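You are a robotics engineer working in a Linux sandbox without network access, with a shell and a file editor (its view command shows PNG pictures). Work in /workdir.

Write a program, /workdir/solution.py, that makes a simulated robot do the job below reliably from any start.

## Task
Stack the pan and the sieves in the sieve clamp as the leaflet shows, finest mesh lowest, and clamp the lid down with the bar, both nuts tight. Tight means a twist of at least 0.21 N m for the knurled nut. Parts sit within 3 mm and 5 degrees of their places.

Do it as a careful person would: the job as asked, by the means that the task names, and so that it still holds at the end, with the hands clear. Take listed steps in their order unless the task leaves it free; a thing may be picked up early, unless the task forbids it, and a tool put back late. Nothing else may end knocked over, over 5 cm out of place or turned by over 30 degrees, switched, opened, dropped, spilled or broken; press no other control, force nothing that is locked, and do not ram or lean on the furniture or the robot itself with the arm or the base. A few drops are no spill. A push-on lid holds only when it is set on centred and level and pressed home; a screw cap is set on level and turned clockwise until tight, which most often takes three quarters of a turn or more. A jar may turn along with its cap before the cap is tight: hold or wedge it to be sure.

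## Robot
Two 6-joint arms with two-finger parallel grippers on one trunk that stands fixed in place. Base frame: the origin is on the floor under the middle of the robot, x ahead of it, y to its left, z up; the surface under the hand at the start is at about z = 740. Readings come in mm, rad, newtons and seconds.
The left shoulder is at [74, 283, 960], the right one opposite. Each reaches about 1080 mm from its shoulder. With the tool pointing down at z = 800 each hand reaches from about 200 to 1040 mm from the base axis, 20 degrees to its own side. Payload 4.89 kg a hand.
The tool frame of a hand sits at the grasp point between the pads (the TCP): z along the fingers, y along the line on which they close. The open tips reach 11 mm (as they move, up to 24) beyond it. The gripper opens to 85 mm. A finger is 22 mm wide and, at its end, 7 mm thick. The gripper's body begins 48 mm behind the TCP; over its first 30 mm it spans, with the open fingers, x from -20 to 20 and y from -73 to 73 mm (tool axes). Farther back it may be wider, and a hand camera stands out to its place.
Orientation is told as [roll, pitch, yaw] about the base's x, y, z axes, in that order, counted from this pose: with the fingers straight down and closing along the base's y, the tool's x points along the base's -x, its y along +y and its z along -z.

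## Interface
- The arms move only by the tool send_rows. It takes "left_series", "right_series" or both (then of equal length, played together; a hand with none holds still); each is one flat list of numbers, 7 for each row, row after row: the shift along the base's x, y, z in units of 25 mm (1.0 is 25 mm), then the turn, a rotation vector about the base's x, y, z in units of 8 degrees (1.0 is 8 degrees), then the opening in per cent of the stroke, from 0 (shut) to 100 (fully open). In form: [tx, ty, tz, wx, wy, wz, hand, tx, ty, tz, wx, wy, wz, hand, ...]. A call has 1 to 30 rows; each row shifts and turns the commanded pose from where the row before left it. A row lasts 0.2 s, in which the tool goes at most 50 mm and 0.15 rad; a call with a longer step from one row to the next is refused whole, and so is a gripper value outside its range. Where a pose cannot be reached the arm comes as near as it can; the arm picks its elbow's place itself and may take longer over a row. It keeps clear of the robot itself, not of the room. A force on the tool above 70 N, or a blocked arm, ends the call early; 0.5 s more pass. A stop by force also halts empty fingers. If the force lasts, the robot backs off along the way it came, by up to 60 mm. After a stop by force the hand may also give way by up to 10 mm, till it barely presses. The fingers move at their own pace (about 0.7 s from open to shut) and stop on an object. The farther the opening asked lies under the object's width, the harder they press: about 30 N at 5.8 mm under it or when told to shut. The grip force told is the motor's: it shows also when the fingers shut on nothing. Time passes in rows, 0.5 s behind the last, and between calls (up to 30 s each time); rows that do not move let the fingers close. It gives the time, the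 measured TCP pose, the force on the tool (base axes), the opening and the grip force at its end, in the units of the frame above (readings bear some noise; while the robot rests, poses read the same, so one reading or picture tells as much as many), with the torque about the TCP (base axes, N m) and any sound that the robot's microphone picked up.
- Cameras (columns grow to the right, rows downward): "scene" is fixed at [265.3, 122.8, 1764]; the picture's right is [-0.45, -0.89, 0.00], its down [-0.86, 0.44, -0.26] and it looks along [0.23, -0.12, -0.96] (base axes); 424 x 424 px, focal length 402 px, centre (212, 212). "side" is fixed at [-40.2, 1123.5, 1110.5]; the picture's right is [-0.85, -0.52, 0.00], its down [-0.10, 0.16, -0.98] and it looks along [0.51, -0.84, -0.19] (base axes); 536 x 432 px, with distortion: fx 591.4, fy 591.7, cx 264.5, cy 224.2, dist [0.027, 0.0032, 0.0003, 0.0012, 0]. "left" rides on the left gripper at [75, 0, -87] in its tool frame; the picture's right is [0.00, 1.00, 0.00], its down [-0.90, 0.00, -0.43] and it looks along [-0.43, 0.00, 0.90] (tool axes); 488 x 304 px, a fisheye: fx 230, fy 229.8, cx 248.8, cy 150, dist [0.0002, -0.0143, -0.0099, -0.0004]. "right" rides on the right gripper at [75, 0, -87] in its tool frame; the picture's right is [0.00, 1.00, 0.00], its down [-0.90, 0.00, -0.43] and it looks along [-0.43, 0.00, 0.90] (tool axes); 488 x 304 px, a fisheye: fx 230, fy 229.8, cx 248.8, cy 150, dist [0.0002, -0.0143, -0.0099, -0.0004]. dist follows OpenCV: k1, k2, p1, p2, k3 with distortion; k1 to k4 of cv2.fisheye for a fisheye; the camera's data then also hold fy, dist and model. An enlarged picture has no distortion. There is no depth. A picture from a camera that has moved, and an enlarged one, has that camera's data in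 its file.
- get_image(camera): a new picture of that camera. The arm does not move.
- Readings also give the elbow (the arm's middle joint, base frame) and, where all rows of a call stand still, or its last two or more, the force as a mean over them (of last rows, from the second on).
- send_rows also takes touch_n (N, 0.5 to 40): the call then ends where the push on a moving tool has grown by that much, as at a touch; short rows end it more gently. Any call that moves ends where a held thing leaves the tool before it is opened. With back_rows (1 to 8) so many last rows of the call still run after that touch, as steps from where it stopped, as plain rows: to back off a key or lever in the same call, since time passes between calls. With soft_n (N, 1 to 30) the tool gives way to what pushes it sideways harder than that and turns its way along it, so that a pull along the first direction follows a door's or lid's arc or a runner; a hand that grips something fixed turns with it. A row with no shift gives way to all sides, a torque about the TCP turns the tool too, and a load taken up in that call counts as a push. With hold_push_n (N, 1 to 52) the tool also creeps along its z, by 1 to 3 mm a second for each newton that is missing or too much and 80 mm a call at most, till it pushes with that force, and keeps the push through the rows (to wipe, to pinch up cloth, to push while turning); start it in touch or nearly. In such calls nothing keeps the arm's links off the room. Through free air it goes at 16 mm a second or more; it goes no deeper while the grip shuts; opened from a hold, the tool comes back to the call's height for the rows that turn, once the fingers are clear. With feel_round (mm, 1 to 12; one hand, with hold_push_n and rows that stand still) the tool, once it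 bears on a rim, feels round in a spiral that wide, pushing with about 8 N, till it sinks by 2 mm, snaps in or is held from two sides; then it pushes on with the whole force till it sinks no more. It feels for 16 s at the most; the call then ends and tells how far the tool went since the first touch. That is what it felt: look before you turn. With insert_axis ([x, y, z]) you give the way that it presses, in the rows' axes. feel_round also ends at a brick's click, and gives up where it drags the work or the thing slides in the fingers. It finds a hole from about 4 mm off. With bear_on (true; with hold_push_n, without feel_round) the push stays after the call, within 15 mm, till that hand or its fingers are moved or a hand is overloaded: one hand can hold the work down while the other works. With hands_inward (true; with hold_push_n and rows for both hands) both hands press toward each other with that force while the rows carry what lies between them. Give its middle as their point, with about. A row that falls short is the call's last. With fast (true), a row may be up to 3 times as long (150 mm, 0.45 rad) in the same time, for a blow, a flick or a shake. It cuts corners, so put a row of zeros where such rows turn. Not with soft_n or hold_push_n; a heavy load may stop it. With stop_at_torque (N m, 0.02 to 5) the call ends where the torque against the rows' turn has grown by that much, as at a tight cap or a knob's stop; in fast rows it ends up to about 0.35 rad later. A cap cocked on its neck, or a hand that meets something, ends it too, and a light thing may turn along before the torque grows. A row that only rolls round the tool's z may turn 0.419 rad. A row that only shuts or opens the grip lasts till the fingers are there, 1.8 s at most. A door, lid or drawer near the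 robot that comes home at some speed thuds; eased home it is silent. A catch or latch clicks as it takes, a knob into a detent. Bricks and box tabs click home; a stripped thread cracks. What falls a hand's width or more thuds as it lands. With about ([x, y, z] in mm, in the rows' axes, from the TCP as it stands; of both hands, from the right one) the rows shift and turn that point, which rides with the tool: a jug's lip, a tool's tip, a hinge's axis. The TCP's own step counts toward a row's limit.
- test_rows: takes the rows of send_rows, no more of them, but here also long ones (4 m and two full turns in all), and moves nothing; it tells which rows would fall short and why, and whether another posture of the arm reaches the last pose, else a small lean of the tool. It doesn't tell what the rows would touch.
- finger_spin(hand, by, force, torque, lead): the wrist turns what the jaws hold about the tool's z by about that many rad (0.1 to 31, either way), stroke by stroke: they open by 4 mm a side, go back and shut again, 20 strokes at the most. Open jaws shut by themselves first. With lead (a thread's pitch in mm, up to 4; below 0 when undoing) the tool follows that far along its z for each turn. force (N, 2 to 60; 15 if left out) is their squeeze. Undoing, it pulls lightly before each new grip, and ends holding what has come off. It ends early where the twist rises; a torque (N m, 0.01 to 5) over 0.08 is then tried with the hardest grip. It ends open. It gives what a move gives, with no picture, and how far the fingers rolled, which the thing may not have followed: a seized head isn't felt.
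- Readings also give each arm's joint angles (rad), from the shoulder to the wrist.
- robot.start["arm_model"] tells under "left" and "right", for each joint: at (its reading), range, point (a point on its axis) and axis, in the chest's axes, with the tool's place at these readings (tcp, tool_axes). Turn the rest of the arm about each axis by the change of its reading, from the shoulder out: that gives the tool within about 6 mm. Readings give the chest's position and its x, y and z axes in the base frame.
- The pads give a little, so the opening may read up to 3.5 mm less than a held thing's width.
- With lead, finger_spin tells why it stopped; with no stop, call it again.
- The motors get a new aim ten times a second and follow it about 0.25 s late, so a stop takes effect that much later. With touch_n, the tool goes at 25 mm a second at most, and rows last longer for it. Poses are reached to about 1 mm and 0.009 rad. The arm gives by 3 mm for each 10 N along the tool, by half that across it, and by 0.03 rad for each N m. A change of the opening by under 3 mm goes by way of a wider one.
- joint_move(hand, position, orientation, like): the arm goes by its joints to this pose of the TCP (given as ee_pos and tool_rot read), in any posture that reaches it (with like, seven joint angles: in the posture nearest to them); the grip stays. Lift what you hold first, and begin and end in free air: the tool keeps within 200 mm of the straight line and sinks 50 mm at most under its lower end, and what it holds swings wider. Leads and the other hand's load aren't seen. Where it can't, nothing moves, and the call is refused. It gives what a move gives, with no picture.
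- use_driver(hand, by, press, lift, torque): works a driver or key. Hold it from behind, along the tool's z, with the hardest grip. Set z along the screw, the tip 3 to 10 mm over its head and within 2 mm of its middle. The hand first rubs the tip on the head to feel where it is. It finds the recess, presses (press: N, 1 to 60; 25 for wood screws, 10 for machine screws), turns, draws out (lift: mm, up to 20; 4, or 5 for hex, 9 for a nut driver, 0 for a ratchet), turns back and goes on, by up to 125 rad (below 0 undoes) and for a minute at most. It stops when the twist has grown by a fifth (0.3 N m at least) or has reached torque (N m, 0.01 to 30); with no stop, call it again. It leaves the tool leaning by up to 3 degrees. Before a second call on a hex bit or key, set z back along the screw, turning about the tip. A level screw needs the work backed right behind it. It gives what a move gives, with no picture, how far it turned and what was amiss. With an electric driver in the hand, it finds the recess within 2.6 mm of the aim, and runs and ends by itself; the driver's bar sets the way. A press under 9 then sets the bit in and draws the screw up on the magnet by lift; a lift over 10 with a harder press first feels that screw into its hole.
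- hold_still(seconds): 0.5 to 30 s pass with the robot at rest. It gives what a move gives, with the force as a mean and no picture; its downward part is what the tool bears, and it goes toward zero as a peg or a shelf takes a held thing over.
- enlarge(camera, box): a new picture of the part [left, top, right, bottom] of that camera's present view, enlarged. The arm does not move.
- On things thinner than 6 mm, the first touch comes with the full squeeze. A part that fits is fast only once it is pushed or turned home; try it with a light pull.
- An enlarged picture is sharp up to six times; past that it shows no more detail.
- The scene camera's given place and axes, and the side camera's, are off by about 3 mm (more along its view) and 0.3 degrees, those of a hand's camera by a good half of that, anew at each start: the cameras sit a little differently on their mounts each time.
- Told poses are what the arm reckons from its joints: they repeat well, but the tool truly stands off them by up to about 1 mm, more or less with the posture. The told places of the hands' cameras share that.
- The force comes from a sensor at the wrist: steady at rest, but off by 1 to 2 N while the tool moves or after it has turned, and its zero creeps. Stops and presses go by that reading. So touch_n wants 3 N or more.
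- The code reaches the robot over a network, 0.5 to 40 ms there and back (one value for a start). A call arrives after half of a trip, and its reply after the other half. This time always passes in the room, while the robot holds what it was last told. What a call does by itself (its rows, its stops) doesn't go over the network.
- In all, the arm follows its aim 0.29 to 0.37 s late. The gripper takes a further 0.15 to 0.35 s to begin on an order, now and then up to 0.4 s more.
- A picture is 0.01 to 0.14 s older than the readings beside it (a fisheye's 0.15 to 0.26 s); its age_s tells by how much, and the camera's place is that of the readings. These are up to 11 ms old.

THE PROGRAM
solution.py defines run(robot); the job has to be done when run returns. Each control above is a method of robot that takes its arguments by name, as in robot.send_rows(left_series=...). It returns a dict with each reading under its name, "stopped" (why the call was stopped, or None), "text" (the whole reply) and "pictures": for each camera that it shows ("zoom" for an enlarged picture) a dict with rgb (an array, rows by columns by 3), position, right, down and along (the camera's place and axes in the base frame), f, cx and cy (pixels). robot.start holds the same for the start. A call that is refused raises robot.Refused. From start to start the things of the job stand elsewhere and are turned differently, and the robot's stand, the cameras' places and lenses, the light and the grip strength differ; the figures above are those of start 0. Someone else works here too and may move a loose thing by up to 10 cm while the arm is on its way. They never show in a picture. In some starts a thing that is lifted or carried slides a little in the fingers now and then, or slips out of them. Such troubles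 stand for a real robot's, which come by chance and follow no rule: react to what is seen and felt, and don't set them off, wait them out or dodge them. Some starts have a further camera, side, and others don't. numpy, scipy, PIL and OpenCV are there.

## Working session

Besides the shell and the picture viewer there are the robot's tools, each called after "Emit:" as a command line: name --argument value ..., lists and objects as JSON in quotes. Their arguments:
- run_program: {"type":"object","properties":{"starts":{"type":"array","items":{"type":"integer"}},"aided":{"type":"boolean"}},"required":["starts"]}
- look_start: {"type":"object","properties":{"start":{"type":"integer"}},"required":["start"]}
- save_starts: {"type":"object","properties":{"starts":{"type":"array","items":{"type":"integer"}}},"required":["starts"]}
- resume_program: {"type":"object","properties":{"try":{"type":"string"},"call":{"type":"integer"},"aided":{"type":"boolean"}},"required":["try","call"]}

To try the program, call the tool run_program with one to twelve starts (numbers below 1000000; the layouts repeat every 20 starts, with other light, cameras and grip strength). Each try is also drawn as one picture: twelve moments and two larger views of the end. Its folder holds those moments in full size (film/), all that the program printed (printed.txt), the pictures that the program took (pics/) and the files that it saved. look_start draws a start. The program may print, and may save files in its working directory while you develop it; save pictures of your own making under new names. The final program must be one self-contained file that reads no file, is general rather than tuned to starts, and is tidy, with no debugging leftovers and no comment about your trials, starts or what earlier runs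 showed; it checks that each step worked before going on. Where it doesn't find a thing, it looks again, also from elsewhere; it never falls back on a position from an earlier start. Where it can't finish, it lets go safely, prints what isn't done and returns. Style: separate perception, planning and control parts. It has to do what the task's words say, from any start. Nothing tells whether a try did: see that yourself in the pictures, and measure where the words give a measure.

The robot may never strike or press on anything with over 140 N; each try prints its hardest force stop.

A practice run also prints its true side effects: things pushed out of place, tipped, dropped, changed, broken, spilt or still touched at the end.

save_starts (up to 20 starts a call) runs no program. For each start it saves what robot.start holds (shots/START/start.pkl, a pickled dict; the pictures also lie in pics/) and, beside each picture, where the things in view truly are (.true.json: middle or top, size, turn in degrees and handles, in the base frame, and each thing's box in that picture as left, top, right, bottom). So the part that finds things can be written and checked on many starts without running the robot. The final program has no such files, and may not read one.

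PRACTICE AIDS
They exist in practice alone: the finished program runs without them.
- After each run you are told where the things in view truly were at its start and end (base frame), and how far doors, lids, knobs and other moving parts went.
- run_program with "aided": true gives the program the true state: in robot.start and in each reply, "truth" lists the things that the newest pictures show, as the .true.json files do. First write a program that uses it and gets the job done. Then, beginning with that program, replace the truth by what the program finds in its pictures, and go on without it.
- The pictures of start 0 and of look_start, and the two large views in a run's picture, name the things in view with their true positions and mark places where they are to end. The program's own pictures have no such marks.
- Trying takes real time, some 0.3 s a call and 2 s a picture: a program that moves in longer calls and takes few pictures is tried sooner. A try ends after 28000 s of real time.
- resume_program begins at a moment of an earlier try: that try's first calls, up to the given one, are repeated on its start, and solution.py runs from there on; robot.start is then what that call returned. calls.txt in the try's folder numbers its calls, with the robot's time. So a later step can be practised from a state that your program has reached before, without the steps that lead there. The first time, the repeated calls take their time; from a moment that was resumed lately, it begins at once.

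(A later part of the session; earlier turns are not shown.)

```bash
cd /workdir; cat src/70_job.py
```

```text
# ======================================================================================
# Control: the job
# ======================================================================================

ATTEMPTS = 8
SNUG_TORQUE = 0.25
TIGHT_TORQUES = (0.4, 0.4, 0.35, 0.3, 0.27, 0.24)   # N m, stroke by stroke, since a weak grip slips early


class Job:
    def __init__(self, robot):
        self.robot = robot
        self.hands = [Hand(robot, side) for side in ("left", "right")]
        self.arms = [hand.arm for hand in self.hands]
        for hand, other in zip(self.hands, self.hands[::-1]):
            hand.arm.neighbour = other.arm.as_obstacles(other.rest)
        self.calibrated = [hand for hand in self.hands if hand.calibrate()]
        scene, *others = (View(robot.start["pictures"][camera]) for camera in ("scene", "left", "right"))
        self.bench = Bench(find_table(scene, others))
        self.overview = []          # the scene camera's latest views
        self.doubted = {"clamp"}    # things that are to be looked for anew
        self.misleading = []        # places at which the scene camera showed what was not there
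        self.failed_grasps = []
        self.tight = set()

    # ---- Moving about ----

    def bring(self, hand, goal):
        """Take a hand to a pose, with the other one out of the way."""
        for other in self.hands:
            if other is not hand:
                self.park(other)
        hand.travel(goal, self.bench.travel_obstacles())

    def park(self, hand):
        if not hand.is_at(hand.rest):
            hand.travel(hand.rest, self.bench.travel_obstacles())

    # ---- Finding things ----

    def survey(self):
        """Find all loose things anew, by the scene camera with the arms out of its way."""
        bench = self.bench
        for hand in self.hands:
            self.park(hand)
        whole = View(self.robot.get_image(camera="scene")["pictures"]["scene"])
        bench.leaflet = find_leaflet(whole, bench.table) or bench.leaflet
        tile = whole.size // 3 + 8
        corners = itertools.product(*(np.linspace(0, room, 3).astype(int) for room in whole.size - tile))
        boxes = [[int(side) for side in (*corner, *(corner + tile))] for corner in corners]
        self.overview = [View(self.robot.enlarge(camera="scene", box=box)["pictures"]["zoom"]) for box in boxes]
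        bench.frames = {} if "clamp" in self.doubted else {"clamp": bench.frames["clamp"]}
        sought = self.missing()
        self.take_in(self.overview, self.misleading)
        bench.surveyed = {name: bench.frames[name] for name in sought if name in bench.frames}
        self.doubted.clear()

    def missing(self):
        elsewhere = [*self.bench.frames, *self.bench.stacked, *(hand.load for hand in self.hands)]
        return [name for name in KINDS if name not in elsewhere]

    def take_in(self, views, barred=()):
        """Note where the views show things whose places are not known, the clamp first."""
        bench, own = self.bench, [list(view.blockers) for view in views]
        for names in (["clamp"], list(KINDS)):
            for view, blockers in zip(views, own):
                view.blockers = blockers + bench.blockers(but=None)
            wanted = [name for name in self.missing() if name in names]
            bench.frames.update(find_things(wanted, views, bench.table, [*bench.taken_places(), *barred]))

    def search_table(self, name):
        """Look for a thing that the scene camera does not show, from over the table."""
        for x, y in itertools.product((-260, -20), (-400, -130, 130, 400)):
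            pose = Frame.upright(*self.bench.table.to_world([x, y, 290]))
            for hand in self.hands[::1 if pose.p[1] > 0 else -1]:
                if Planner(hand.arm, hand.body(), self.bench.obstacles()).clearance(pose) > 15:
                    self.bring(hand, pose)
                    self.take_in([hand.look(pose.p + [70, 0, -290], 280)])
                    break
            if name in self.bench.frames:
                return
        raise self.not_there(name)

    def search_likely(self, name):
        """Look for a missing part in the clamp, and where the scene camera shows its colour."""
        bench = self.bench
        blots = find_blots(name, self.overview, bench.table, bench.taken_places()) if KINDS[name].toppled else []
        for frame in (bench.seat(name), *blots):
            bench.frames[name] = frame
            try:
                return self.inspect(name)
            except Setback:
                del bench.frames[name]
                self.doubted.discard(name)

    def ensure_known(self, name):
        if self.doubted & {"clamp", name}:
            self.survey()
        for wanted, look in (("clamp", self.search_table), (name, self.search_likely), (name, self.search_table)):
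            if wanted in self.missing():
                look(wanted)

    def not_there(self, name):
        self.doubted.add(name)
        if name in self.bench.surveyed:
            self.misleading.append(self.bench.surveyed[name].p)
        return Setback(f"the {name} is not where it was looked for")

    def refit(self, name, view, spread):
        """Measure a thing that is within the spread of where it is thought to be."""
        frame = self.bench.frames[name]
        spread[5] *= bool(KINDS[name].period or frame.tilt > TOPPLED_TILT)
        fit = fit_shape(self.bench.shape(name), frame, [view], spread)
        if name in PARTS:
            fit = lifted_onto(self.bench.ground, KINDS[name].shape, fit, view.camera.p)
        self.accept(name, fit, view)

    def accept(self, name, fit, view):
        """Note a thing's measured place, if the fit is a good one."""
        bench, kind = self.bench, KINDS[name]
        if not fit.good(0.55 if name == "clamp" else 0.65):
            raise self.not_there(name)
        frame = fit.frame.unrolled(8 * DEG * (name == "bar")).levelled(kind.tilt_noise)
        bench.note(name, turned_to_labels(frame, view) if kind is SIEVE_KIND else frame)

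    def inspect(self, name):
        """Measure a loose part from near by, if possible with the hand that is to take it."""
        bench, kind = self.bench, KINDS[name]
        for hand in [hand for _, hand, _ in self.grasps(name)] + self.hands:
            pose = viewpoint(bench, hand.arm, bench.frames[name].p)
            if pose:
                self.bring(hand, pose)
                hand.set_opening(FULL_OPENING)
                if hand not in self.calibrated and hand.calibrate():
                    self.calibrated.append(hand)
                view = hand.look(bench.frames[name].p, kind.radius + 35, bench.blockers(but=name))
                fit = fit_part(kind, bench.frames[name], view, bench.ground)
                on_seat = np.linalg.norm(fit.frame.p - bench.seat(name).raised(6).p) < 14
                if not on_seat and not has_colour(name, fit.frame, [view]):
                    raise self.not_there(name)
                return self.accept(name, fit, view)
        raise Setback(f"the {name} is out of reach")

    # ---- Picking up and setting down ----

    def grasps(self, name):
        """(merit, hand, hold) for each hand that can take a part, the best first."""
        options = []
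        for hand in self.hands:
            grasp = best_grasp(self.bench, hand.arm, name, self.failed_grasps)
            if grasp:
                options.append((grasp[0] + 8 * (not hand.is_at(hand.rest)), hand, grasp[1]))
        return sorted(options, key=lambda option: -option[0])

    def drag(self, name):
        """Slide a part that has no room round it to where it has."""
        bench, kind = self.bench, KINDS[name]
        self.failed_grasps = []
        if bench.frames[name].p[2] > TABLE_Z + 45 or bench.frames[name].tilt > TOPPLED_TILT:
            self.doubted.add(name)
            raise Setback(f"the {name} can be neither grasped nor slid as it lies")
        for hand in self.hands:
            plan = best_drag(bench, hand.arm, name, self.arms)
            if plan:
                pose, shift = plan
                hand.set_opening(kind.width - DRAG_OVERLAP)
                self.bring(hand, pose.raised(APPROACH))
                hand.feel(-UP * (APPROACH + 6), 4)
                hand.press(6, shift)
                hand.go(hand.pose.raised(APPROACH), stride=15)
                bench.frames[name] = bench.frames[name].shifted(shift)
                return
        self.doubted.add(name)
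        raise Setback(f"there is no room for the fingers round the {name}")

    def hover(self, name):
        """Take the best hand over a part. Returns the hand and the hold that it is to have."""
        bench, kind = self.bench, KINDS[name]
        self.inspect(name)
        for _ in range(4):
            if not (grasps := self.grasps(name)):
                self.drag(name)
                self.inspect(name)
                continue
            _, hand, hold = grasps[0]
            hand.set_opening(kind.opening)
            self.bring(hand, approach_to(bench.frames[name] @ hold.inverse()))
            view = hand.look(bench.frames[name].p, kind.radius + 8, bench.blockers(but=name))
            self.refit(name, view, leeway(xy=3, z=4, tilt=0.04, yaw=0.03))
            if abs(wrap((bench.frames[name] @ hold.inverse()).yaw - hand.pose.yaw)) < 5 * DEG:
                return hand, hold
        raise Setback(f"no grasp of the {name} was found")

    def pick(self, name):
        """Take up a loose part and measure how it lies in the hand. Returns that hand."""
        bench, kind = self.bench, KINDS[name]
        hand, hold = self.hover(name)
        grasp = bench.frames[name] @ hold.inverse()
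        hand.go(grasp.raised(APPROACH - 10))
        hand.feel(grasp.p - hand.pose.p, 5)
        if np.linalg.norm(grasp.p - hand.pose.p) > 2.5:
            self.failed_grasps.append(grasp)
            raise Setback(f"the fingers did not get down round the {name}")
        hand.set_opening(0)
        if abs(hand.width - kind.width) > 4.5:
            raise Setback(f"the fingers did not close on the {name}")
        hand.load, hand.hold = name, hold
        del bench.frames[name]
        self.failed_grasps = []
        hand.go(hand.pose.shifted(UP * APPROACH), stride=12)
        self.measure_hold(hand)
        return hand

    def measure_hold(self, hand, view=None):
        """Find how the held part lies in the hand now. The pads leave it free only in their own plane."""
        kind = KINDS[hand.load]
        view = (view or hand.look(hand.held.p, kind.radius + 6)).within(hand.pose)
        for slide, swing in ((3, 0.05), (12, 0.4)):
            spread = np.array([slide, 1, slide, 0, swing, 0.01 * bool(kind.period)])
            fit = fit_shape(kind.shape, hand.hold, [view], spread)
            if fit.good(0.75):
                hold = fit.frame.levelled(kind.tilt_noise)
                hand.hold = turned_to_labels(hold, view) if kind is SIEVE_KIND else hold
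                return
        raise Setback(f"the {hand.load} cannot be made out in the hand")

    def release(self, hand):
        """Open the fingers round the held part and draw them up clear of it."""
        hand.set_opening(KINDS[hand.load].opening)
        hand.go(approach_to(hand.pose), stride=15)

    def set_aside(self, hand):
        """Set the held part on the bare table, from where it can be taken up better."""
        bench, name = self.bench, hand.load
        pose = resting_pose(bench, hand.arm, name, hand.hold, self.arms)
        if pose is None:
            raise Setback(f"there is no free place for the {name}")
        self.bring(hand, pose.shifted(UP * APPROACH))
        hand.feel(-UP * (APPROACH + 8), 4)
        if hand.pose.p[2] > pose.p[2] + 10:
            self.doubted.add(name)
            raise Setback(f"something lies where the {name} was to be set down")
        bench.frames[name] = pose @ hand.hold
        self.release(hand)

    # ---- Putting parts into the clamp ----

    def placing(self, hand):
        option = best_placing(self.bench, hand.arm, hand.load, hand.hold)
        if option is None:
            raise Setback(f"the {hand.load} cannot be put in as it is held")
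        return option[1]

    def doubt_stack(self, trouble):
        """A setback that may lie with the topmost part in the clamp, which is therefore seen to again."""
        del self.bench.stacked[-1:]
        return Setback(trouble)

    def check_clamp(self, hand):
        """Measure the clamp from above: by its plate, then more finely by the tip of the nearer rod."""
        bench = self.bench
        held, (_, tip) = [(KINDS[hand.load].shape, hand.held)], bench.rod_tip(hand.eye)
        view = hand.look(np.vstack([bench.frames["clamp"].p + ring(95, 0, 8), tip.p]), 20, held)
        self.refit("clamp", view, leeway(xy=14, yaw=0.06))
        offset = sight(*bench.rod_tip(hand.eye), view)
        if offset is not None:
            bench.frames["clamp"] = bench.frames["clamp"].shifted(offset)

    def sight_seat(self, hand):
        """How far the held part's seat is off its expected place. The hold is measured in the same picture."""
        bench, name, kind = self.bench, hand.load, KINDS[hand.load]
        if name in NUTS or name == "bar":
            shape, mark, radius = *bench.rod_tip(bench.seat(name).p if name in NUTS else hand.eye), 12
        elif name == "pan":
            shape, mark, radius = CLAMP, bench.frames["clamp"], 50
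        else:
            shape, mark, radius = SIEVE, bench.seat(bench.stacked[-1]), 40
        view = hand.look(np.vstack([mark.p + ring(radius, 0, 8), hand.held.p + ring(kind.radius - 6, 0, 8)]), 8)
        self.measure_hold(hand, view)
        view.blockers.append((kind.shape, hand.held))
        offset = sight(shape, mark, view)
        if offset is None:
            raise self.doubt_stack(f"the seat of the {name} cannot be made out")
        if shape is SIEVE:   # the play is used to keep the stack on the clamp's axis
            offset -= unit(offset) * min(np.linalg.norm(offset), NEST_PLAY)
        return offset

    def insert(self, hand):
        """Put the held part on its seat, still holding it."""
        bench, name = self.bench, hand.load
        aside = np.zeros(3)
        entry = entry_over(bench, name, self.placing(hand))
        if name == "bar":   # it would hide the rods from the camera
            aside = entry.R[:, 1] * 32 * np.sign(entry.R[:, 1] @ (hand.arm.base - entry.p))
        self.bring(hand, entry.shifted(aside))
        self.check_clamp(hand)
        drop = ROD_HEIGHT - BAR_TOP + 12 if name == "bar" else NEST_DEPTH
        for _ in range(3):
            entry = entry_over(bench, name, self.placing(hand)).shifted(aside)
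            over = self.placing(hand).shifted(aside + UP * (drop + (14 if name == "bar" else 33)))
            hand.go(*([entry, over] if hand.pose.p[2] > over.p[2] + 10 else [over]))
            offset = self.sight_seat(hand)
            pose = self.placing(hand).shifted(offset)
            hand.go(pose.shifted(UP * (drop + 12)), pose.shifted(UP * (drop + 3)), stride=15)
            hand.feel(-UP * (drop + 5), 5)
            hand.press(8)
            if hand.pose.p[2] - pose.p[2] > 2.5:
                hand.press(8, feel_round=2.5)
            if -5 < hand.pose.p[2] - pose.p[2] < 2.5:
                return
            hand.go(hand.pose.shifted(UP * (drop + 6)), stride=12)
        raise self.doubt_stack(f"the {name} does not come to rest at the height of its seat")

    def check_seated(self, hand, name):
        """Look whether a part that was let go sits where it should; if it doesn't, it is loose again."""
        bench = self.bench
        bench.frames[name] = bench.seat(name)
        self.refit(name, hand.look(bench.seat(name).p, KINDS[name].radius + 8), leeway(xy=5, z=6, tilt=0.12, yaw=0.03))
        if not bench.is_seated(name):
            raise Setback(f"the {name} sits askew")

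    def fetch(self, name):
        """Get a part into a hand in a way that suits its seat. Returns that hand."""
        hand = next((hand for hand in self.hands if hand.load), None)
        for _ in range(6):
            hand = hand or self.pick(name)
            if best_placing(self.bench, hand.arm, name, hand.hold):
                return hand
            self.set_aside(hand)
            hand = None
        raise Setback(f"the {name} could not be taken in a way that suits its seat")

    def install(self, name):
        bench = self.bench
        for hand in self.hands:
            if hand.load not in (None, name):
                self.set_aside(hand)
        self.ensure_known(name)
        if not (name in bench.frames and bench.is_seated(name)):
            hand = self.fetch(name)
            self.insert(hand)
            if name in NUTS:
                self.run_down(hand, name)
            else:
                self.release(hand)
                self.check_seated(hand, name)
        bench.frames.pop(name, None)
        bench.stacked.append(name)

    def stack_up_to(self, name):
        while name not in self.bench.stacked:
            self.install(PARTS[len(self.bench.stacked)])

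    # ---- The nuts ----

    def find_nut(self, hand, name):
        """From over a nut on its rod, measure it. Returns its frame and its height over the bar."""
        middle = self.bench.seat(name).raised(-NUT_TRAVEL / 2)
        fit = fit_shape(NUT, middle, [hand.look(middle.p, 32)], leeway(xy=4, z=NUT_TRAVEL))
        if not fit.good():
            raise self.not_there(name)
        return fit.frame, fit.frame.p[2] - middle.p[2] + NUT_TRAVEL / 2

    def run_down(self, hand, name):
        """Screw a nut from the rod's tip to just over the bar."""
        over = hand.pose.raised(APPROACH - NUT_TRAVEL)
        hand.spin((NUT_TRAVEL - 0.3) / THREAD_PITCH * 2 * np.pi)
        hand.go(hand.pose.raised(APPROACH), over, stride=15)
        self.find_nut(hand, name)

    def tighten(self, name):
        bench = self.bench
        self.tight.discard(name)
        hold = grasp_holds(NUT_KIND)[0]
        options = [(placing[0] + 20 * (not hand.is_at(hand.rest)), placing[1], hand) for hand in self.hands
                   if (placing := best_placing(bench, hand.arm, name, hold))]
        if not options:
            raise Setback(f"the {name} is out of reach")
        _, pose, hand = max(options, key=lambda option: option[0])
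        hand.set_opening(NUT_KIND.opening)
        self.bring(hand, pose.raised(APPROACH - 8))
        nut, gap = self.find_nut(hand, name)
        grasp = nut @ (bench.seat(name).inverse() @ pose)
        hand.go(grasp.raised(20))
        hand.feel(grasp.p - hand.pose.p, 5)
        hand.spin((max(gap, 0) + 1.5) / THREAD_PITCH * 2 * np.pi, SNUG_TORQUE)
        tight = any(hand.twist(grasp.p, torque) for torque in TIGHT_TORQUES)
        hand.go(hand.pose.raised(APPROACH), stride=15)
        _, gap = self.find_nut(hand, name)
        if not tight or gap > 2.5:
            raise Setback(f"the {name} is not tight on the bar")
        self.tight.add(name)

    # ---- The whole ----

    def back_off(self):
        """After a setback, get the hands free of whatever they touch."""
        for hand in self.hands:
            if not hand.is_at(hand.rest):
                if not hand.load and hand.opening < hand.width - 3:
                    hand.set_opening(min(hand.width + 10, FULL_OPENING))
                hand.go(hand.pose.shifted(UP * 25), stride=12)
        self.doubted.update(name for name in self.missing() if name in PARTS)

    def persist(self, step, name):
        """Do a step, and do it again after a setback. Returns whether it worked in the end."""
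        for attempt in range(ATTEMPTS):
            self.bench.setbacks = attempt
            try:
                if attempt:
                    self.back_off()
                step(name)
                return True
            except (Setback, self.robot.Refused) as setback:
                print(f"{name}: {setback}")
        return False

    def work(self):
        """Go through the steps in their order, as far as they succeed."""
        steps = [(self.stack_up_to, name) for name in PARTS]
        steps += [(self.tighten, name) for name in NUTS[::-1] * 2]   # twice, since each nut eases the other
        for step, name in steps:
            if not self.persist(step, name):
                return

    def leave(self, side):
        """Set down what a hand still holds, and take it away from the work."""
        hand = next(hand for hand in self.hands if hand.side == side)
        if hand.load:
            self.set_aside(hand)
        self.park(hand)

    def undone(self):
        return ([f"the {name} is not in the clamp" for name in PARTS if name not in self.bench.stacked]
                + [f"the {name} is not tight" for name in NUTS if name not in self.tight])


def run(robot):
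    job = Job(robot)
    try:
        job.work()
    finally:
        for hand in job.hands:
            job.persist(job.leave, hand.side)
        print("Not done: " + "; ".join(job.undone()) if job.undone() else "Done.")
```

```bash
cd /workdir; ls runs/028_start219; grep -n "install first nut" runs/028_start219/printed.txt; awk '/install first nut/{f=1} f' runs/028_start219/printed.txt | cut -c1-230 | grep -v "^ *[0-9.]* *go " | head -220
```

```text
calls.txt
film
film.png
log.pkl
pics
printed.txt
solution.py
295:install first nut real 793
install first nut real 793
pick first nut real 793
    open 85.0 l [ 553.6 -169.6  859.5] yaw 4 tilt 0.0 F[-2.1, 0.6, 1.5] w 85.3 t 495.8  
  fit#80 inspect NUT p[ 624.9 -173.2  755.9] d[ 2.1 -7.5 -3.1] tilt 2.2 yaw 0.0 sup 1.00/127 3.1s
    open 40 l [ 553.6 -169.6  859.5] yaw 4 tilt 0.0 F[-1.7, 0.7, 1.2] w 40.3 t 501.9  
  fit#81 refit<hover NUT p[ 624.5 -173.3  756.4] d[-0.4 -0.1  0.5] tilt 0.1 yaw 0.0 sup 1.00/125 0.3s
    feel l [ 625.  -173.4  766.8] yaw -50 tilt 0.3 F[0.1, 1.0, 0.1] w 40.3 t 511.0  
    open 0 l [ 625.8 -173.   766.8] yaw -50 tilt 0.3 F[-0.2, 0.7, 0.0] w 29.6 t 512.2  
  fit#82 measure_hold<g NUT p[ -0.3  -0.1 -10.7] d[-0.3 -0.1 -0.5] tilt 1.7 yaw 50.0 sup 0.99/87 0.1s
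  hold [ -0.3  -0.1 -10.7] tilt 0.0 yaw 50.0
insert left real 820
  fit#83 refit<check_clamp CLAMP+ p[668.  -34.1 758. ] d[-0.8  0.   0. ] tilt 0.0 yaw 53.1 sup 0.94/218 0.3s
  fit#84 sight<check_clamp ROD_TIP_IN_BAR p[705.6  15.4 946. ] d[ 0.3 -0.1  0. ] tilt 0.0 yaw 53.1 sup 0.84/121 0.1s
  fit#85 measure_hold<g NUT p[ -0.3  -0.1 -10.6] d[-0.   0.   0.1] tilt 1.7 yaw 50.0 sup 1.00/88 0.2s
  hold [ -0.3  -0.1 -10.6] tilt 0.0 yaw 50.0
  fit#86 sight<sight_seat ROD_TIP_IN_BAR p[705.9  15.4 946. ] d[ 0.3 -0.1  0. ] tilt 0.0 yaw 53.1 sup 0.91/121 0.1s
  offset [ 0.3 -0.1  0. ]
    feel l [706.5  14.6 967.1] yaw -42 tilt 0.5 F[1.3, -0.1, 0.3] w 29.6 t 525.3 stopped in row 4 (left hand): the force on the tool changed by as much 
    press {} l [706.5  14.6 967. ] yaw -42 tilt 0.6 F[-0.4, 0.8, 7.5] w 29.6 t 526.9   
    spin (35.18583772020568,) (35.186, False) l [705.9  15.6 960.4] yaw -138 tilt 1.1 F[-0.9, 1.0, 0.7] w 44.3 t 675.1  
  fit#87 find_nut<g NUT p[705.6  15.4 950.3] d[ 0.  -0.  -3.4] tilt 0.0 yaw 53.1 sup 1.00/124 0.1s
  gap 0.3
install second nut real 1390
pick second nut real 1390
    open 85.0 l [ 409.3 -171.   859.1] yaw -48 tilt 0.2 F[0.2, 0.5, -0.2] w 84.8 t 687.4  
  fit#88 inspect NUT p[ 457.  -223.8  756.2] d[ 0.5 -0.4 -2.8] tilt 2.3 yaw -0.0 sup 0.98/127 2.4s
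    open 40 l [ 409.3 -171.   859.2] yaw -48 tilt 0.2 F[0.6, 0.2, 0.2] w 40.3 t 692.8  
  fit#89 refit<hover NUT p[ 456.8 -223.8  756.6] d[-0.3 -0.   0.4] tilt 0.3 yaw -0.0 sup 1.00/125 0.2s
    feel l [ 457.1 -224.3  767.2] yaw -50 tilt 0.2 F[-1.2, 0.0, 0.7] w 40.3 t 700.3  
    open 0 l [ 457.1 -224.2  767.3] yaw -50 tilt 0.2 F[-0.9, 0.2, 0.6] w 29.6 t 701.5  
  fit#90 measure_hold<g NUT p[  0.3  -0.  -10.9] d[ 0.3 -0.  -0.7] tilt 1.7 yaw 50.0 sup 1.00/87 0.1s
  hold [  0.3  -0.  -10.9] tilt 0.0 yaw 50.0
insert left real 1410
  fit#91 refit<check_clamp CLAMP+ p[668.1 -33.8 758. ] d[-0.2  0.3  0. ] tilt 0.0 yaw 53.2 sup 0.86/222 0.3s
  fit#92 sight<check_clamp ROD_TIP_IN_BAR p[631.3 -83.5 946. ] d[ 0.4 -0.1  0. ] tilt 0.0 yaw 53.2 sup 0.87/121 0.1s
  fit#93 measure_hold<g NUT p[  0.5  -0.1 -11.3] d[ 0.2 -0.  -0.4] tilt 1.5 yaw 50.0 sup 1.00/88 0.2s
  hold [  0.5  -0.1 -11.3] tilt 0.0 yaw 50.0
  fit#94 sight<sight_seat ROD_TIP_IN_BAR p[631.2 -83.5 946. ] d[-0.2  0.   0. ] tilt 0.0 yaw 53.2 sup 0.88/121 0.1s
  offset [-0.2  0.   0. ]
    feel l [631.2 -83.5 967.2] yaw -42 tilt 0.3 F[0.6, 0.3, -0.1] w 29.6 t 714.1 stopped in row 4 (left hand): the force on the tool changed by as much 
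    press {} l [631.2 -83.5 966.7] yaw -42 tilt 0.4 F[-0.1, 0.9, 7.5] w 29.6 t 715.8   
    spin (35.18583772020568,) (35.185, False) l [630.7 -83.5 960.4] yaw -137 tilt 0.3 F[-1.5, 1.2, 1.0] w 44.3 t 866.5  
  fit#95 find_nut<g NUT p[630.6 -83.4 950. ] d[-0.7  0.1 -3.7] tilt 0.0 yaw 53.2 sup 1.00/125 0.3s
  gap -0.0
tighten second nut real 1684
    open 40 l [ 630.6  -83.4 1004.4] yaw -42 tilt 0.2 F[-1.0, 0.5, -0.4] w 40.3 t 872.9  
  fit#96 find_nut<g NUT p[630.8 -83.3 950.2] d[-0.6  0.2 -3.4] tilt 0.0 yaw 53.2 sup 1.00/125 0.4s
  gap 0.2
    feel l [630.8 -83.4 960.6] yaw -37 tilt 0.2 F[-0.1, 0.1, 0.7] w 40.3 t 879.0  
    spin (np.float64(8.711238955273265), 0.25) (3.456, True) l [631.  -83.4 959.2] yaw -24 tilt 0.2 F[-0.6, -0.3, 0.2] w 45.1 t 906.2 the twist at the wrist rose to the torque asked for 
    open 0 l [630.8 -83.3 960. ] yaw 4 tilt 0.1 F[-0.5, 0.4, 0.6] w 29.2 t 909.6  
    open 45.1 l [630.3 -83.2 960.7] yaw -66 tilt 0.3 F[-0.4, 0.6, 0.9] w 44.7 t 918.6  
    twist 0.4 False (0.25, 0.09, 68, None, 20.9)
    open 0 l [630.4 -83.5 960.7] yaw 3 tilt 0.2 F[-0.2, 0.7, 0.5] w 28.8 t 924.1  
    open 45.1 l [630.7 -83.7 960.4] yaw -65 tilt 0.4 F[-1.2, 0.9, 1.2] w 45.6 t 934.8  
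    twist 0.4 False (0.41, 0.12, 68, None, 21.0)
    open 0 l [630.6 -83.6 960.4] yaw 3 tilt 0.2 F[-0.8, 1.1, 1.6] w 29.2 t 939.5  
    open 45.1 l [630.6 -83.3 960.7] yaw -66 tilt 0.4 F[-1.5, -0.4, 1.0] w 45.6 t 948.9  
    twist 0.35 False (0.44, 0.16, 69, None, 21.2)
    open 0 l [630.6 -83.3 960.5] yaw 3 tilt 0.1 F[-1.0, -0.6, 1.2] w 29.6 t 954.1  
    open 45.1 l [630.8 -83.3 960.2] yaw -66 tilt 0.2 F[-1.8, 0.2, 1.2] w 45.6 t 963.2  
    twist 0.3 False (0.4, 0.14, 69, None, 20.8)
    open 0 l [630.5 -83.2 960.5] yaw 3 tilt 0.1 F[0.6, 0.6, 0.2] w 29.6 t 967.8  
    open 45.1 l [630.2 -83.3 960.1] yaw -66 tilt 0.0 F[-2.2, 0.1, 2.1] w 45.6 t 979.8  
    twist 0.27 False (0.38, 0.03, 69, None, 20.8)
    open 0 l [631.4 -83.2 960.9] yaw 3 tilt 0.1 F[-0.8, 0.9, 2.0] w 29.6 t 985.2  
    open 45.1 l [631.1 -84.1 959.1] yaw -66 tilt 0.0 F[-1.1, 0.6, 1.8] w 45.6 t 995.5  
    twist 0.24 False (0.31, -0.05, 69, None, 20.9)
  fit#97 find_nut<g NUT p[630.6 -83.5 949.3] d[-0.7  0.1 -4.3] tilt 0.0 yaw 53.2 sup 1.00/125 0.2s
  gap -0.7
second nut: the second nut is not tight on the bar
back_off real 2081
tighten second nut real 2082
    open 40 l [ 631.4  -83.4 1030. ] yaw -66 tilt 0.0 F[-0.9, 1.2, 2.1] w 40.3 t 1001.1  
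  fit#98 find_nut<g NUT p[630.4 -83.6 949.4] d[-0.9 -0.  -4.2] tilt 0.0 yaw 53.2 sup 1.00/125 0.1s
  gap -0.6
    feel l [631.6 -83.3 959.5] yaw -37 tilt 0.3 F[-0.1, -0.2, 0.1] w 40.3 t 1008.0  
    spin (7.5398223686155035, 0.25) (7.54, False) l [629.8 -84.  958.2] yaw -124 tilt 0.5 F[-1.1, -0.3, 1.5] w 44.1 t 1064.5  
    open 0 l [630.1 -83.5 960.5] yaw 3 tilt 0.4 F[0.9, 1.4, -0.9] w 30.0 t 1070.7  
    open 44.1 l [630.6 -83.4 959.9] yaw -66 tilt 0.3 F[-1.7, 0.4, 1.3] w 44.1 t 1079.5  
    twist 0.4 False (0.36, -0.07, 69, None, 20.3)
    open 0 l [630.2 -83.2 960.2] yaw 3 tilt 0.1 F[-1.7, 1.6, -0.5] w 30.0 t 1084.8  
    open 44.1 l [630.5 -83.5 960.3] yaw -65 tilt 0.1 F[-1.1, -0.2, 1.5] w 44.1 t 1093.8  
    twist 0.4 False (0.36, -0.03, 68, None, 20.2)
    open 0 l [630.5 -83.5 958.8] yaw 3 tilt 0.2 F[0.5, 1.3, -0.4] w 29.6 t 1099.2  
    open 44.1 l [630.5 -83.6 958.9] yaw -66 tilt 0.1 F[-0.6, 0.4, 2.5] w 44.1 t 1108.3  
    twist 0.35 False (0.31, -0.02, 69, None, 20.9)
    open 0 l [630.1 -83.2 959.9] yaw 3 tilt 0.3 F[-0.3, 3.2, 0.4] w 29.6 t 1112.9  
    open 44.1 l [630.6 -83.5 960.2] yaw -66 tilt 0.1 F[-1.7, -0.4, 2.1] w 44.1 t 1122.8  
    twist 0.3 False (0.24, 0.0, 69, None, 21.1)
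    open 0 l [630.4 -83.1 958.9] yaw 3 tilt 0.2 F[-0.1, 1.2, 1.8] w 29.6 t 1128.0  
    open 44.1 l [629.8 -83.1 959.8] yaw -65 tilt 0.1 F[-2.2, 0.7, 1.3] w 44.1 t 1137.1  
    twist 0.27 False (0.22, -0.02, 69, None, 21.4)
    open 0 l [630.8 -83.2 958.9] yaw 3 tilt 0.0 F[-3.8, 3.8, -0.7] w 29.6 t 1141.7  
    open 44.1 l [631.7 -83.6 958.9] yaw -21 tilt 0.2 F[-0.3, -0.5, 1.0] w 44.3 t 1146.3  
    twist 0.24 True (0.18, 0.05, 24, 'stopped in row 13 (left hand): the torque grew by the amount asked; the commanded pose is now the measured one', 20.7)
  fit#99 find_nut<g NUT p[630.1 -83.4 949.3] d[-1.2  0.1 -4.3] tilt 0.0 yaw 53.2 sup 1.00/125 0.1s
  gap -0.7
tighten first nut real 2645
    open 40 l [ 631.2  -83.6 1003.4] yaw -21 tilt 0.2 F[-1.1, -0.3, 0.7] w 40.3 t 1149.5  
  fit#100 find_nut<g NUT p[705.4  15.4 950.3] d[-0.3 -0.3 -3.4] tilt 0.0 yaw 53.2 sup 1.00/125 0.2s
  gap 0.3
    feel l [705.2  15.6 960.2] yaw -37 tilt 0.1 F[-0.6, 0.0, 0.1] w 40.3 t 1156.6  
    spin (np.float64(8.82726651179243), 0.25) (1.361, True) l [705.4  15.3 959.3] yaw -136 tilt 0.2 F[-1.4, 0.2, 1.9] w 45.1 t 1172.5 the twist at the wrist rose to the torque asked for 
    open 0 l [705.1  15.4 961.6] yaw 13 tilt 0.2 F[0.9, 0.3, -1.2] w 29.2 t 1179.8  
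    open 45.1 l [705.4  15.5 961.3] yaw -56 tilt 0.1 F[-1.3, 0.6, 1.4] w 44.7 t 1188.8  
    twist 0.4 False (0.36, 0.2, 68, None, 21.2)
    open 0 l [705.5  15.5 960.5] yaw 12 tilt 0.1 F[0.4, -0.1, -0.4] w 29.2 t 1194.2  
    open 45.1 l [705.8  15.3 960.8] yaw -56 tilt 0.2 F[-1.8, 0.0, 2.6] w 45.6 t 1204.6  
    twist 0.4 False (0.41, 0.12, 68, None, 20.4)
    open 0 l [705.7  15.6 960.3] yaw 12 tilt 0.1 F[-1.3, 0.2, 1.8] w 29.2 t 1209.4  
    open 45.1 l [705.6  15.6 961. ] yaw -56 tilt 0.3 F[-0.5, 0.2, 1.8] w 45.1 t 1218.9  
    twist 0.35 False (0.44, 0.1, 68, None, 21.0)
    open 0 l [705.6  15.6 959.8] yaw 12 tilt 0.3 F[-2.5, 1.1, 2.2] w 29.6 t 1223.7  
    open 45.1 l [705.4  15.5 959.4] yaw -56 tilt 0.1 F[-1.3, 0.6, 2.2] w 45.1 t 1233.1  
    twist 0.3 False (0.37, -0.04, 69, None, 20.9)
    open 0 l [705.4  15.4 959.9] yaw 12 tilt 0.2 F[-0.3, -0.4, 1.4] w 29.6 t 1238.4  
    open 45.1 l [705.6  15.5 959.7] yaw -1 tilt 0.2 F[-0.6, 1.0, 0.9] w 45.1 t 1241.6  
    twist 0.27 True (0.33, -0.09, 13, 'stopped in row 7 (left hand): the torque grew by the amount asked; the commanded pose is now the measured one', 20.6)
  fit#101 find_nut<g NUT p[705.3  15.4 950. ] d[-0.4 -0.3 -3.7] tilt 0.0 yaw 53.2 sup 1.00/125 0.1s
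  gap -0.0
tighten second nut real 2800
    open 40 l [ 705.5   15.5 1004.5] yaw -1 tilt 0.2 F[-0.6, 0.6, -0.3] w 40.3 t 1245.0  
  fit#102 find_nut<g NUT p[630.3 -83.3 949.1] d[-1.   0.2 -4.6] tilt 0.0 yaw 53.2 sup 1.00/125 0.1s
  gap -0.9
    feel l [630.5 -82.9 958.7] yaw -37 tilt 0.4 F[-0.2, 0.4, -1.6] w 40.3 t 1252.3  
    spin (7.5398223686155035, 0.25) (7.54, False) l [625.3 -78.  967.3] yaw -67 tilt 0.5 F[-0.6, -0.5, -0.6] w 44.3 t 1339.6  
    open 0 l [629.9 -81.9 959.1] yaw 3 tilt 0.3 F[2.8, 1.1, -3.3] w 29.6 t 1344.6  
    open 44.3 l [628.  -85.2 959.1] yaw -66 tilt 0.2 F[-1.5, 0.4, 1.7] w 44.1 t 1354.1  
    twist 0.4 False (0.32, 0.06, 69, None, 20.5)
    open 0 l [631.9 -81.2 959.2] yaw 3 tilt 0.2 F[-0.4, 0.3, -0.3] w 29.6 t 1359.6  
    open 44.3 l [626.9 -85.8 959. ] yaw -65 tilt 0.3 F[-1.4, -0.9, 2.0] w 44.1 t 1370.6  
    twist 0.4 False (0.33, 0.13, 68, None, 20.8)
    open 0 l [634.6 -80.  960. ] yaw 3 tilt 0.3 F[-0.3, -3.2, 1.1] w 29.2 t 1376.1  
    open 44.3 l [638.7 -81.7 960.6] yaw -30 tilt 0.9 F[0.9, -2.2, 0.4] w 44.3 t 1383.0  
    twist 0.35 False (0.23, 0.03, 33, 'stopped in row 17 (left hand): the held thing left the tool; the commanded pose is now the measured one', 15.3)
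    open 0 l [628.7 -81.3 960.3] yaw 3 tilt 0.3 F[-0.6, 3.7, 0.9] w 28.3 t 1387.2  
    open 44.3 l [632.6 -84.6 961.6] yaw -16 tilt 1.0 F[-0.9, -0.1, 0.2] w 44.1 t 1391.7  
    twist 0.3 False (0.2, 0.04, 19, 'stopped in row 11 (left hand): the held thing left the tool; the commanded pose is now the measured one', 16.4)
    open 0 l [632.1 -81.7 959.8] yaw 3 tilt 0.2 F[11.5, -1.9, -0.3] w 0.0 t 1395.5  
    open 44.3 l [632.5 -84.1 959.9] yaw -14 tilt 0.7 F[-1.0, -0.2, -0.2] w 44.1 t 1399.7  
    twist 0.27 False (0.22, 0.05, 17, 'stopped in row 10 (left hand): the held thing left the tool; the commanded pose is now the measured one', 15.5)
    open 0 l [632.2 -82.  960.9] yaw 3 tilt 0.3 F[-0.3, -0.3, 0.2] w 0.0 t 1403.7 stopped in row 1 (left hand): the held thing left the tool; the comman 
    open 44.3 l [633.9 -83.8 962.4] yaw -65 tilt 0.8 F[0.2, -1.6, 1.3] w 47.7 t 1412.2  
    twist 0.24 False (0.24, 0.04, 68, None, 14.1)
  fit#103 find_nut<g NUT p[634.7 -84.1 944. ] d[ 3.4 -0.6 -9.6] tilt 0.0 yaw 53.2 sup 0.30/125 0.2s
second nut: the second nut is not where it was looked for
back_off real 3222
tighten second nut real 3224
    open 40 l [ 632.2  -81.1 1031.1] yaw -65 tilt 0.4 F[-1.3, 0.2, 1.1] w 39.9 t 1418.6  
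  fit#104 find_nut<g NUT p[634.8 -89.4 960. ] d[ 3.5 -5.9  6.3] tilt 0.0 yaw 53.2 sup 0.25/125 0.2s
second nut: the second nut is not where it was looked for
back_off real 3226
tighten second nut real 3227
    open 40 l [ 630.9  -83.7 1029. ] yaw -37 tilt 0.3 F[-0.3, 0.8, 1.0] w 39.9 t 1423.9  
  fit#105 find_nut<g NUT p[634.6 -89.3 959.7] d[ 3.3 -5.8  6.1] tilt 0.0 yaw 53.2 sup 0.22/125 0.2s
second nut: the second nut is not where it was looked for
back_off real 3229
tighten second nut real 3230
    open 40 l [ 631.5  -83.2 1028.7] yaw -37 tilt 0.2 F[-0.7, 0.3, 0.1] w 39.9 t 1428.6  
  fit#106 find_nut<g NUT p[635.5 -90.1 957.3] d[ 4.1 -6.6  3.7] tilt 0.0 yaw 53.2 sup 0.22/125 0.2s
second nut: the second nut is not where it was looked for
back_off real 3231
tighten second nut real 3232
    open 40 l [ 631.3  -83.4 1030.1] yaw -37 tilt 0.3 F[-0.7, 0.0, 1.3] w 39.9 t 1433.3  
  fit#107 find_nut<g NUT p[634.6 -89.4 959. ] d[ 3.2 -5.9  5.4] tilt 0.0 yaw 53.2 sup 0.22/125 0.2s
second nut: the second nut is not where it was looked for
back_off real 3234
tighten second nut real 3234
    open 40 l [ 631.3  -83.4 1029. ] yaw -37 tilt 0.2 F[-1.0, 0.0, 0.7] w 39.9 t 1438.0  
  fit#108 find_nut<g NUT p[634.2 -89.  961.2] d[ 2.8 -5.5  7.6] tilt 0.0 yaw 53.2 sup 0.24/125 0.2s
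second nut: the second nut is not where it was looked for
back_off real 3236
tighten second nut real 3237
    open 40 l [ 630.8  -84.2 1029.5] yaw -37 tilt 0.3 F[-0.4, 0.6, 0.6] w 39.9 t 1442.7  
  fit#109 find_nut<g NUT p[635.9 -91.1 954.7] d[ 4.5 -7.6  1.1] tilt 0.0 yaw 53.2 sup 0.23/125 0.2s
second nut: the second nut is not where it was looked for
back_off real 3238
tighten second nut real 3239
    open 40 l [ 631.7  -83.2 1029.2] yaw -37 tilt 0.3 F[-0.4, 0.9, 0.9] w 39.9 t 1447.4  
  fit#110 find_nut<g NUT p[635.7 -90.9 955.6] d[ 4.3 -7.4  1.9] tilt 0.0 yaw 53.2 sup 0.24/125 0.2s
second nut: the second nut is not where it was looked for
Not done: the second nut is not tight
END real 3243 cpu 153
                                                                                                                                                                                                                                      
```

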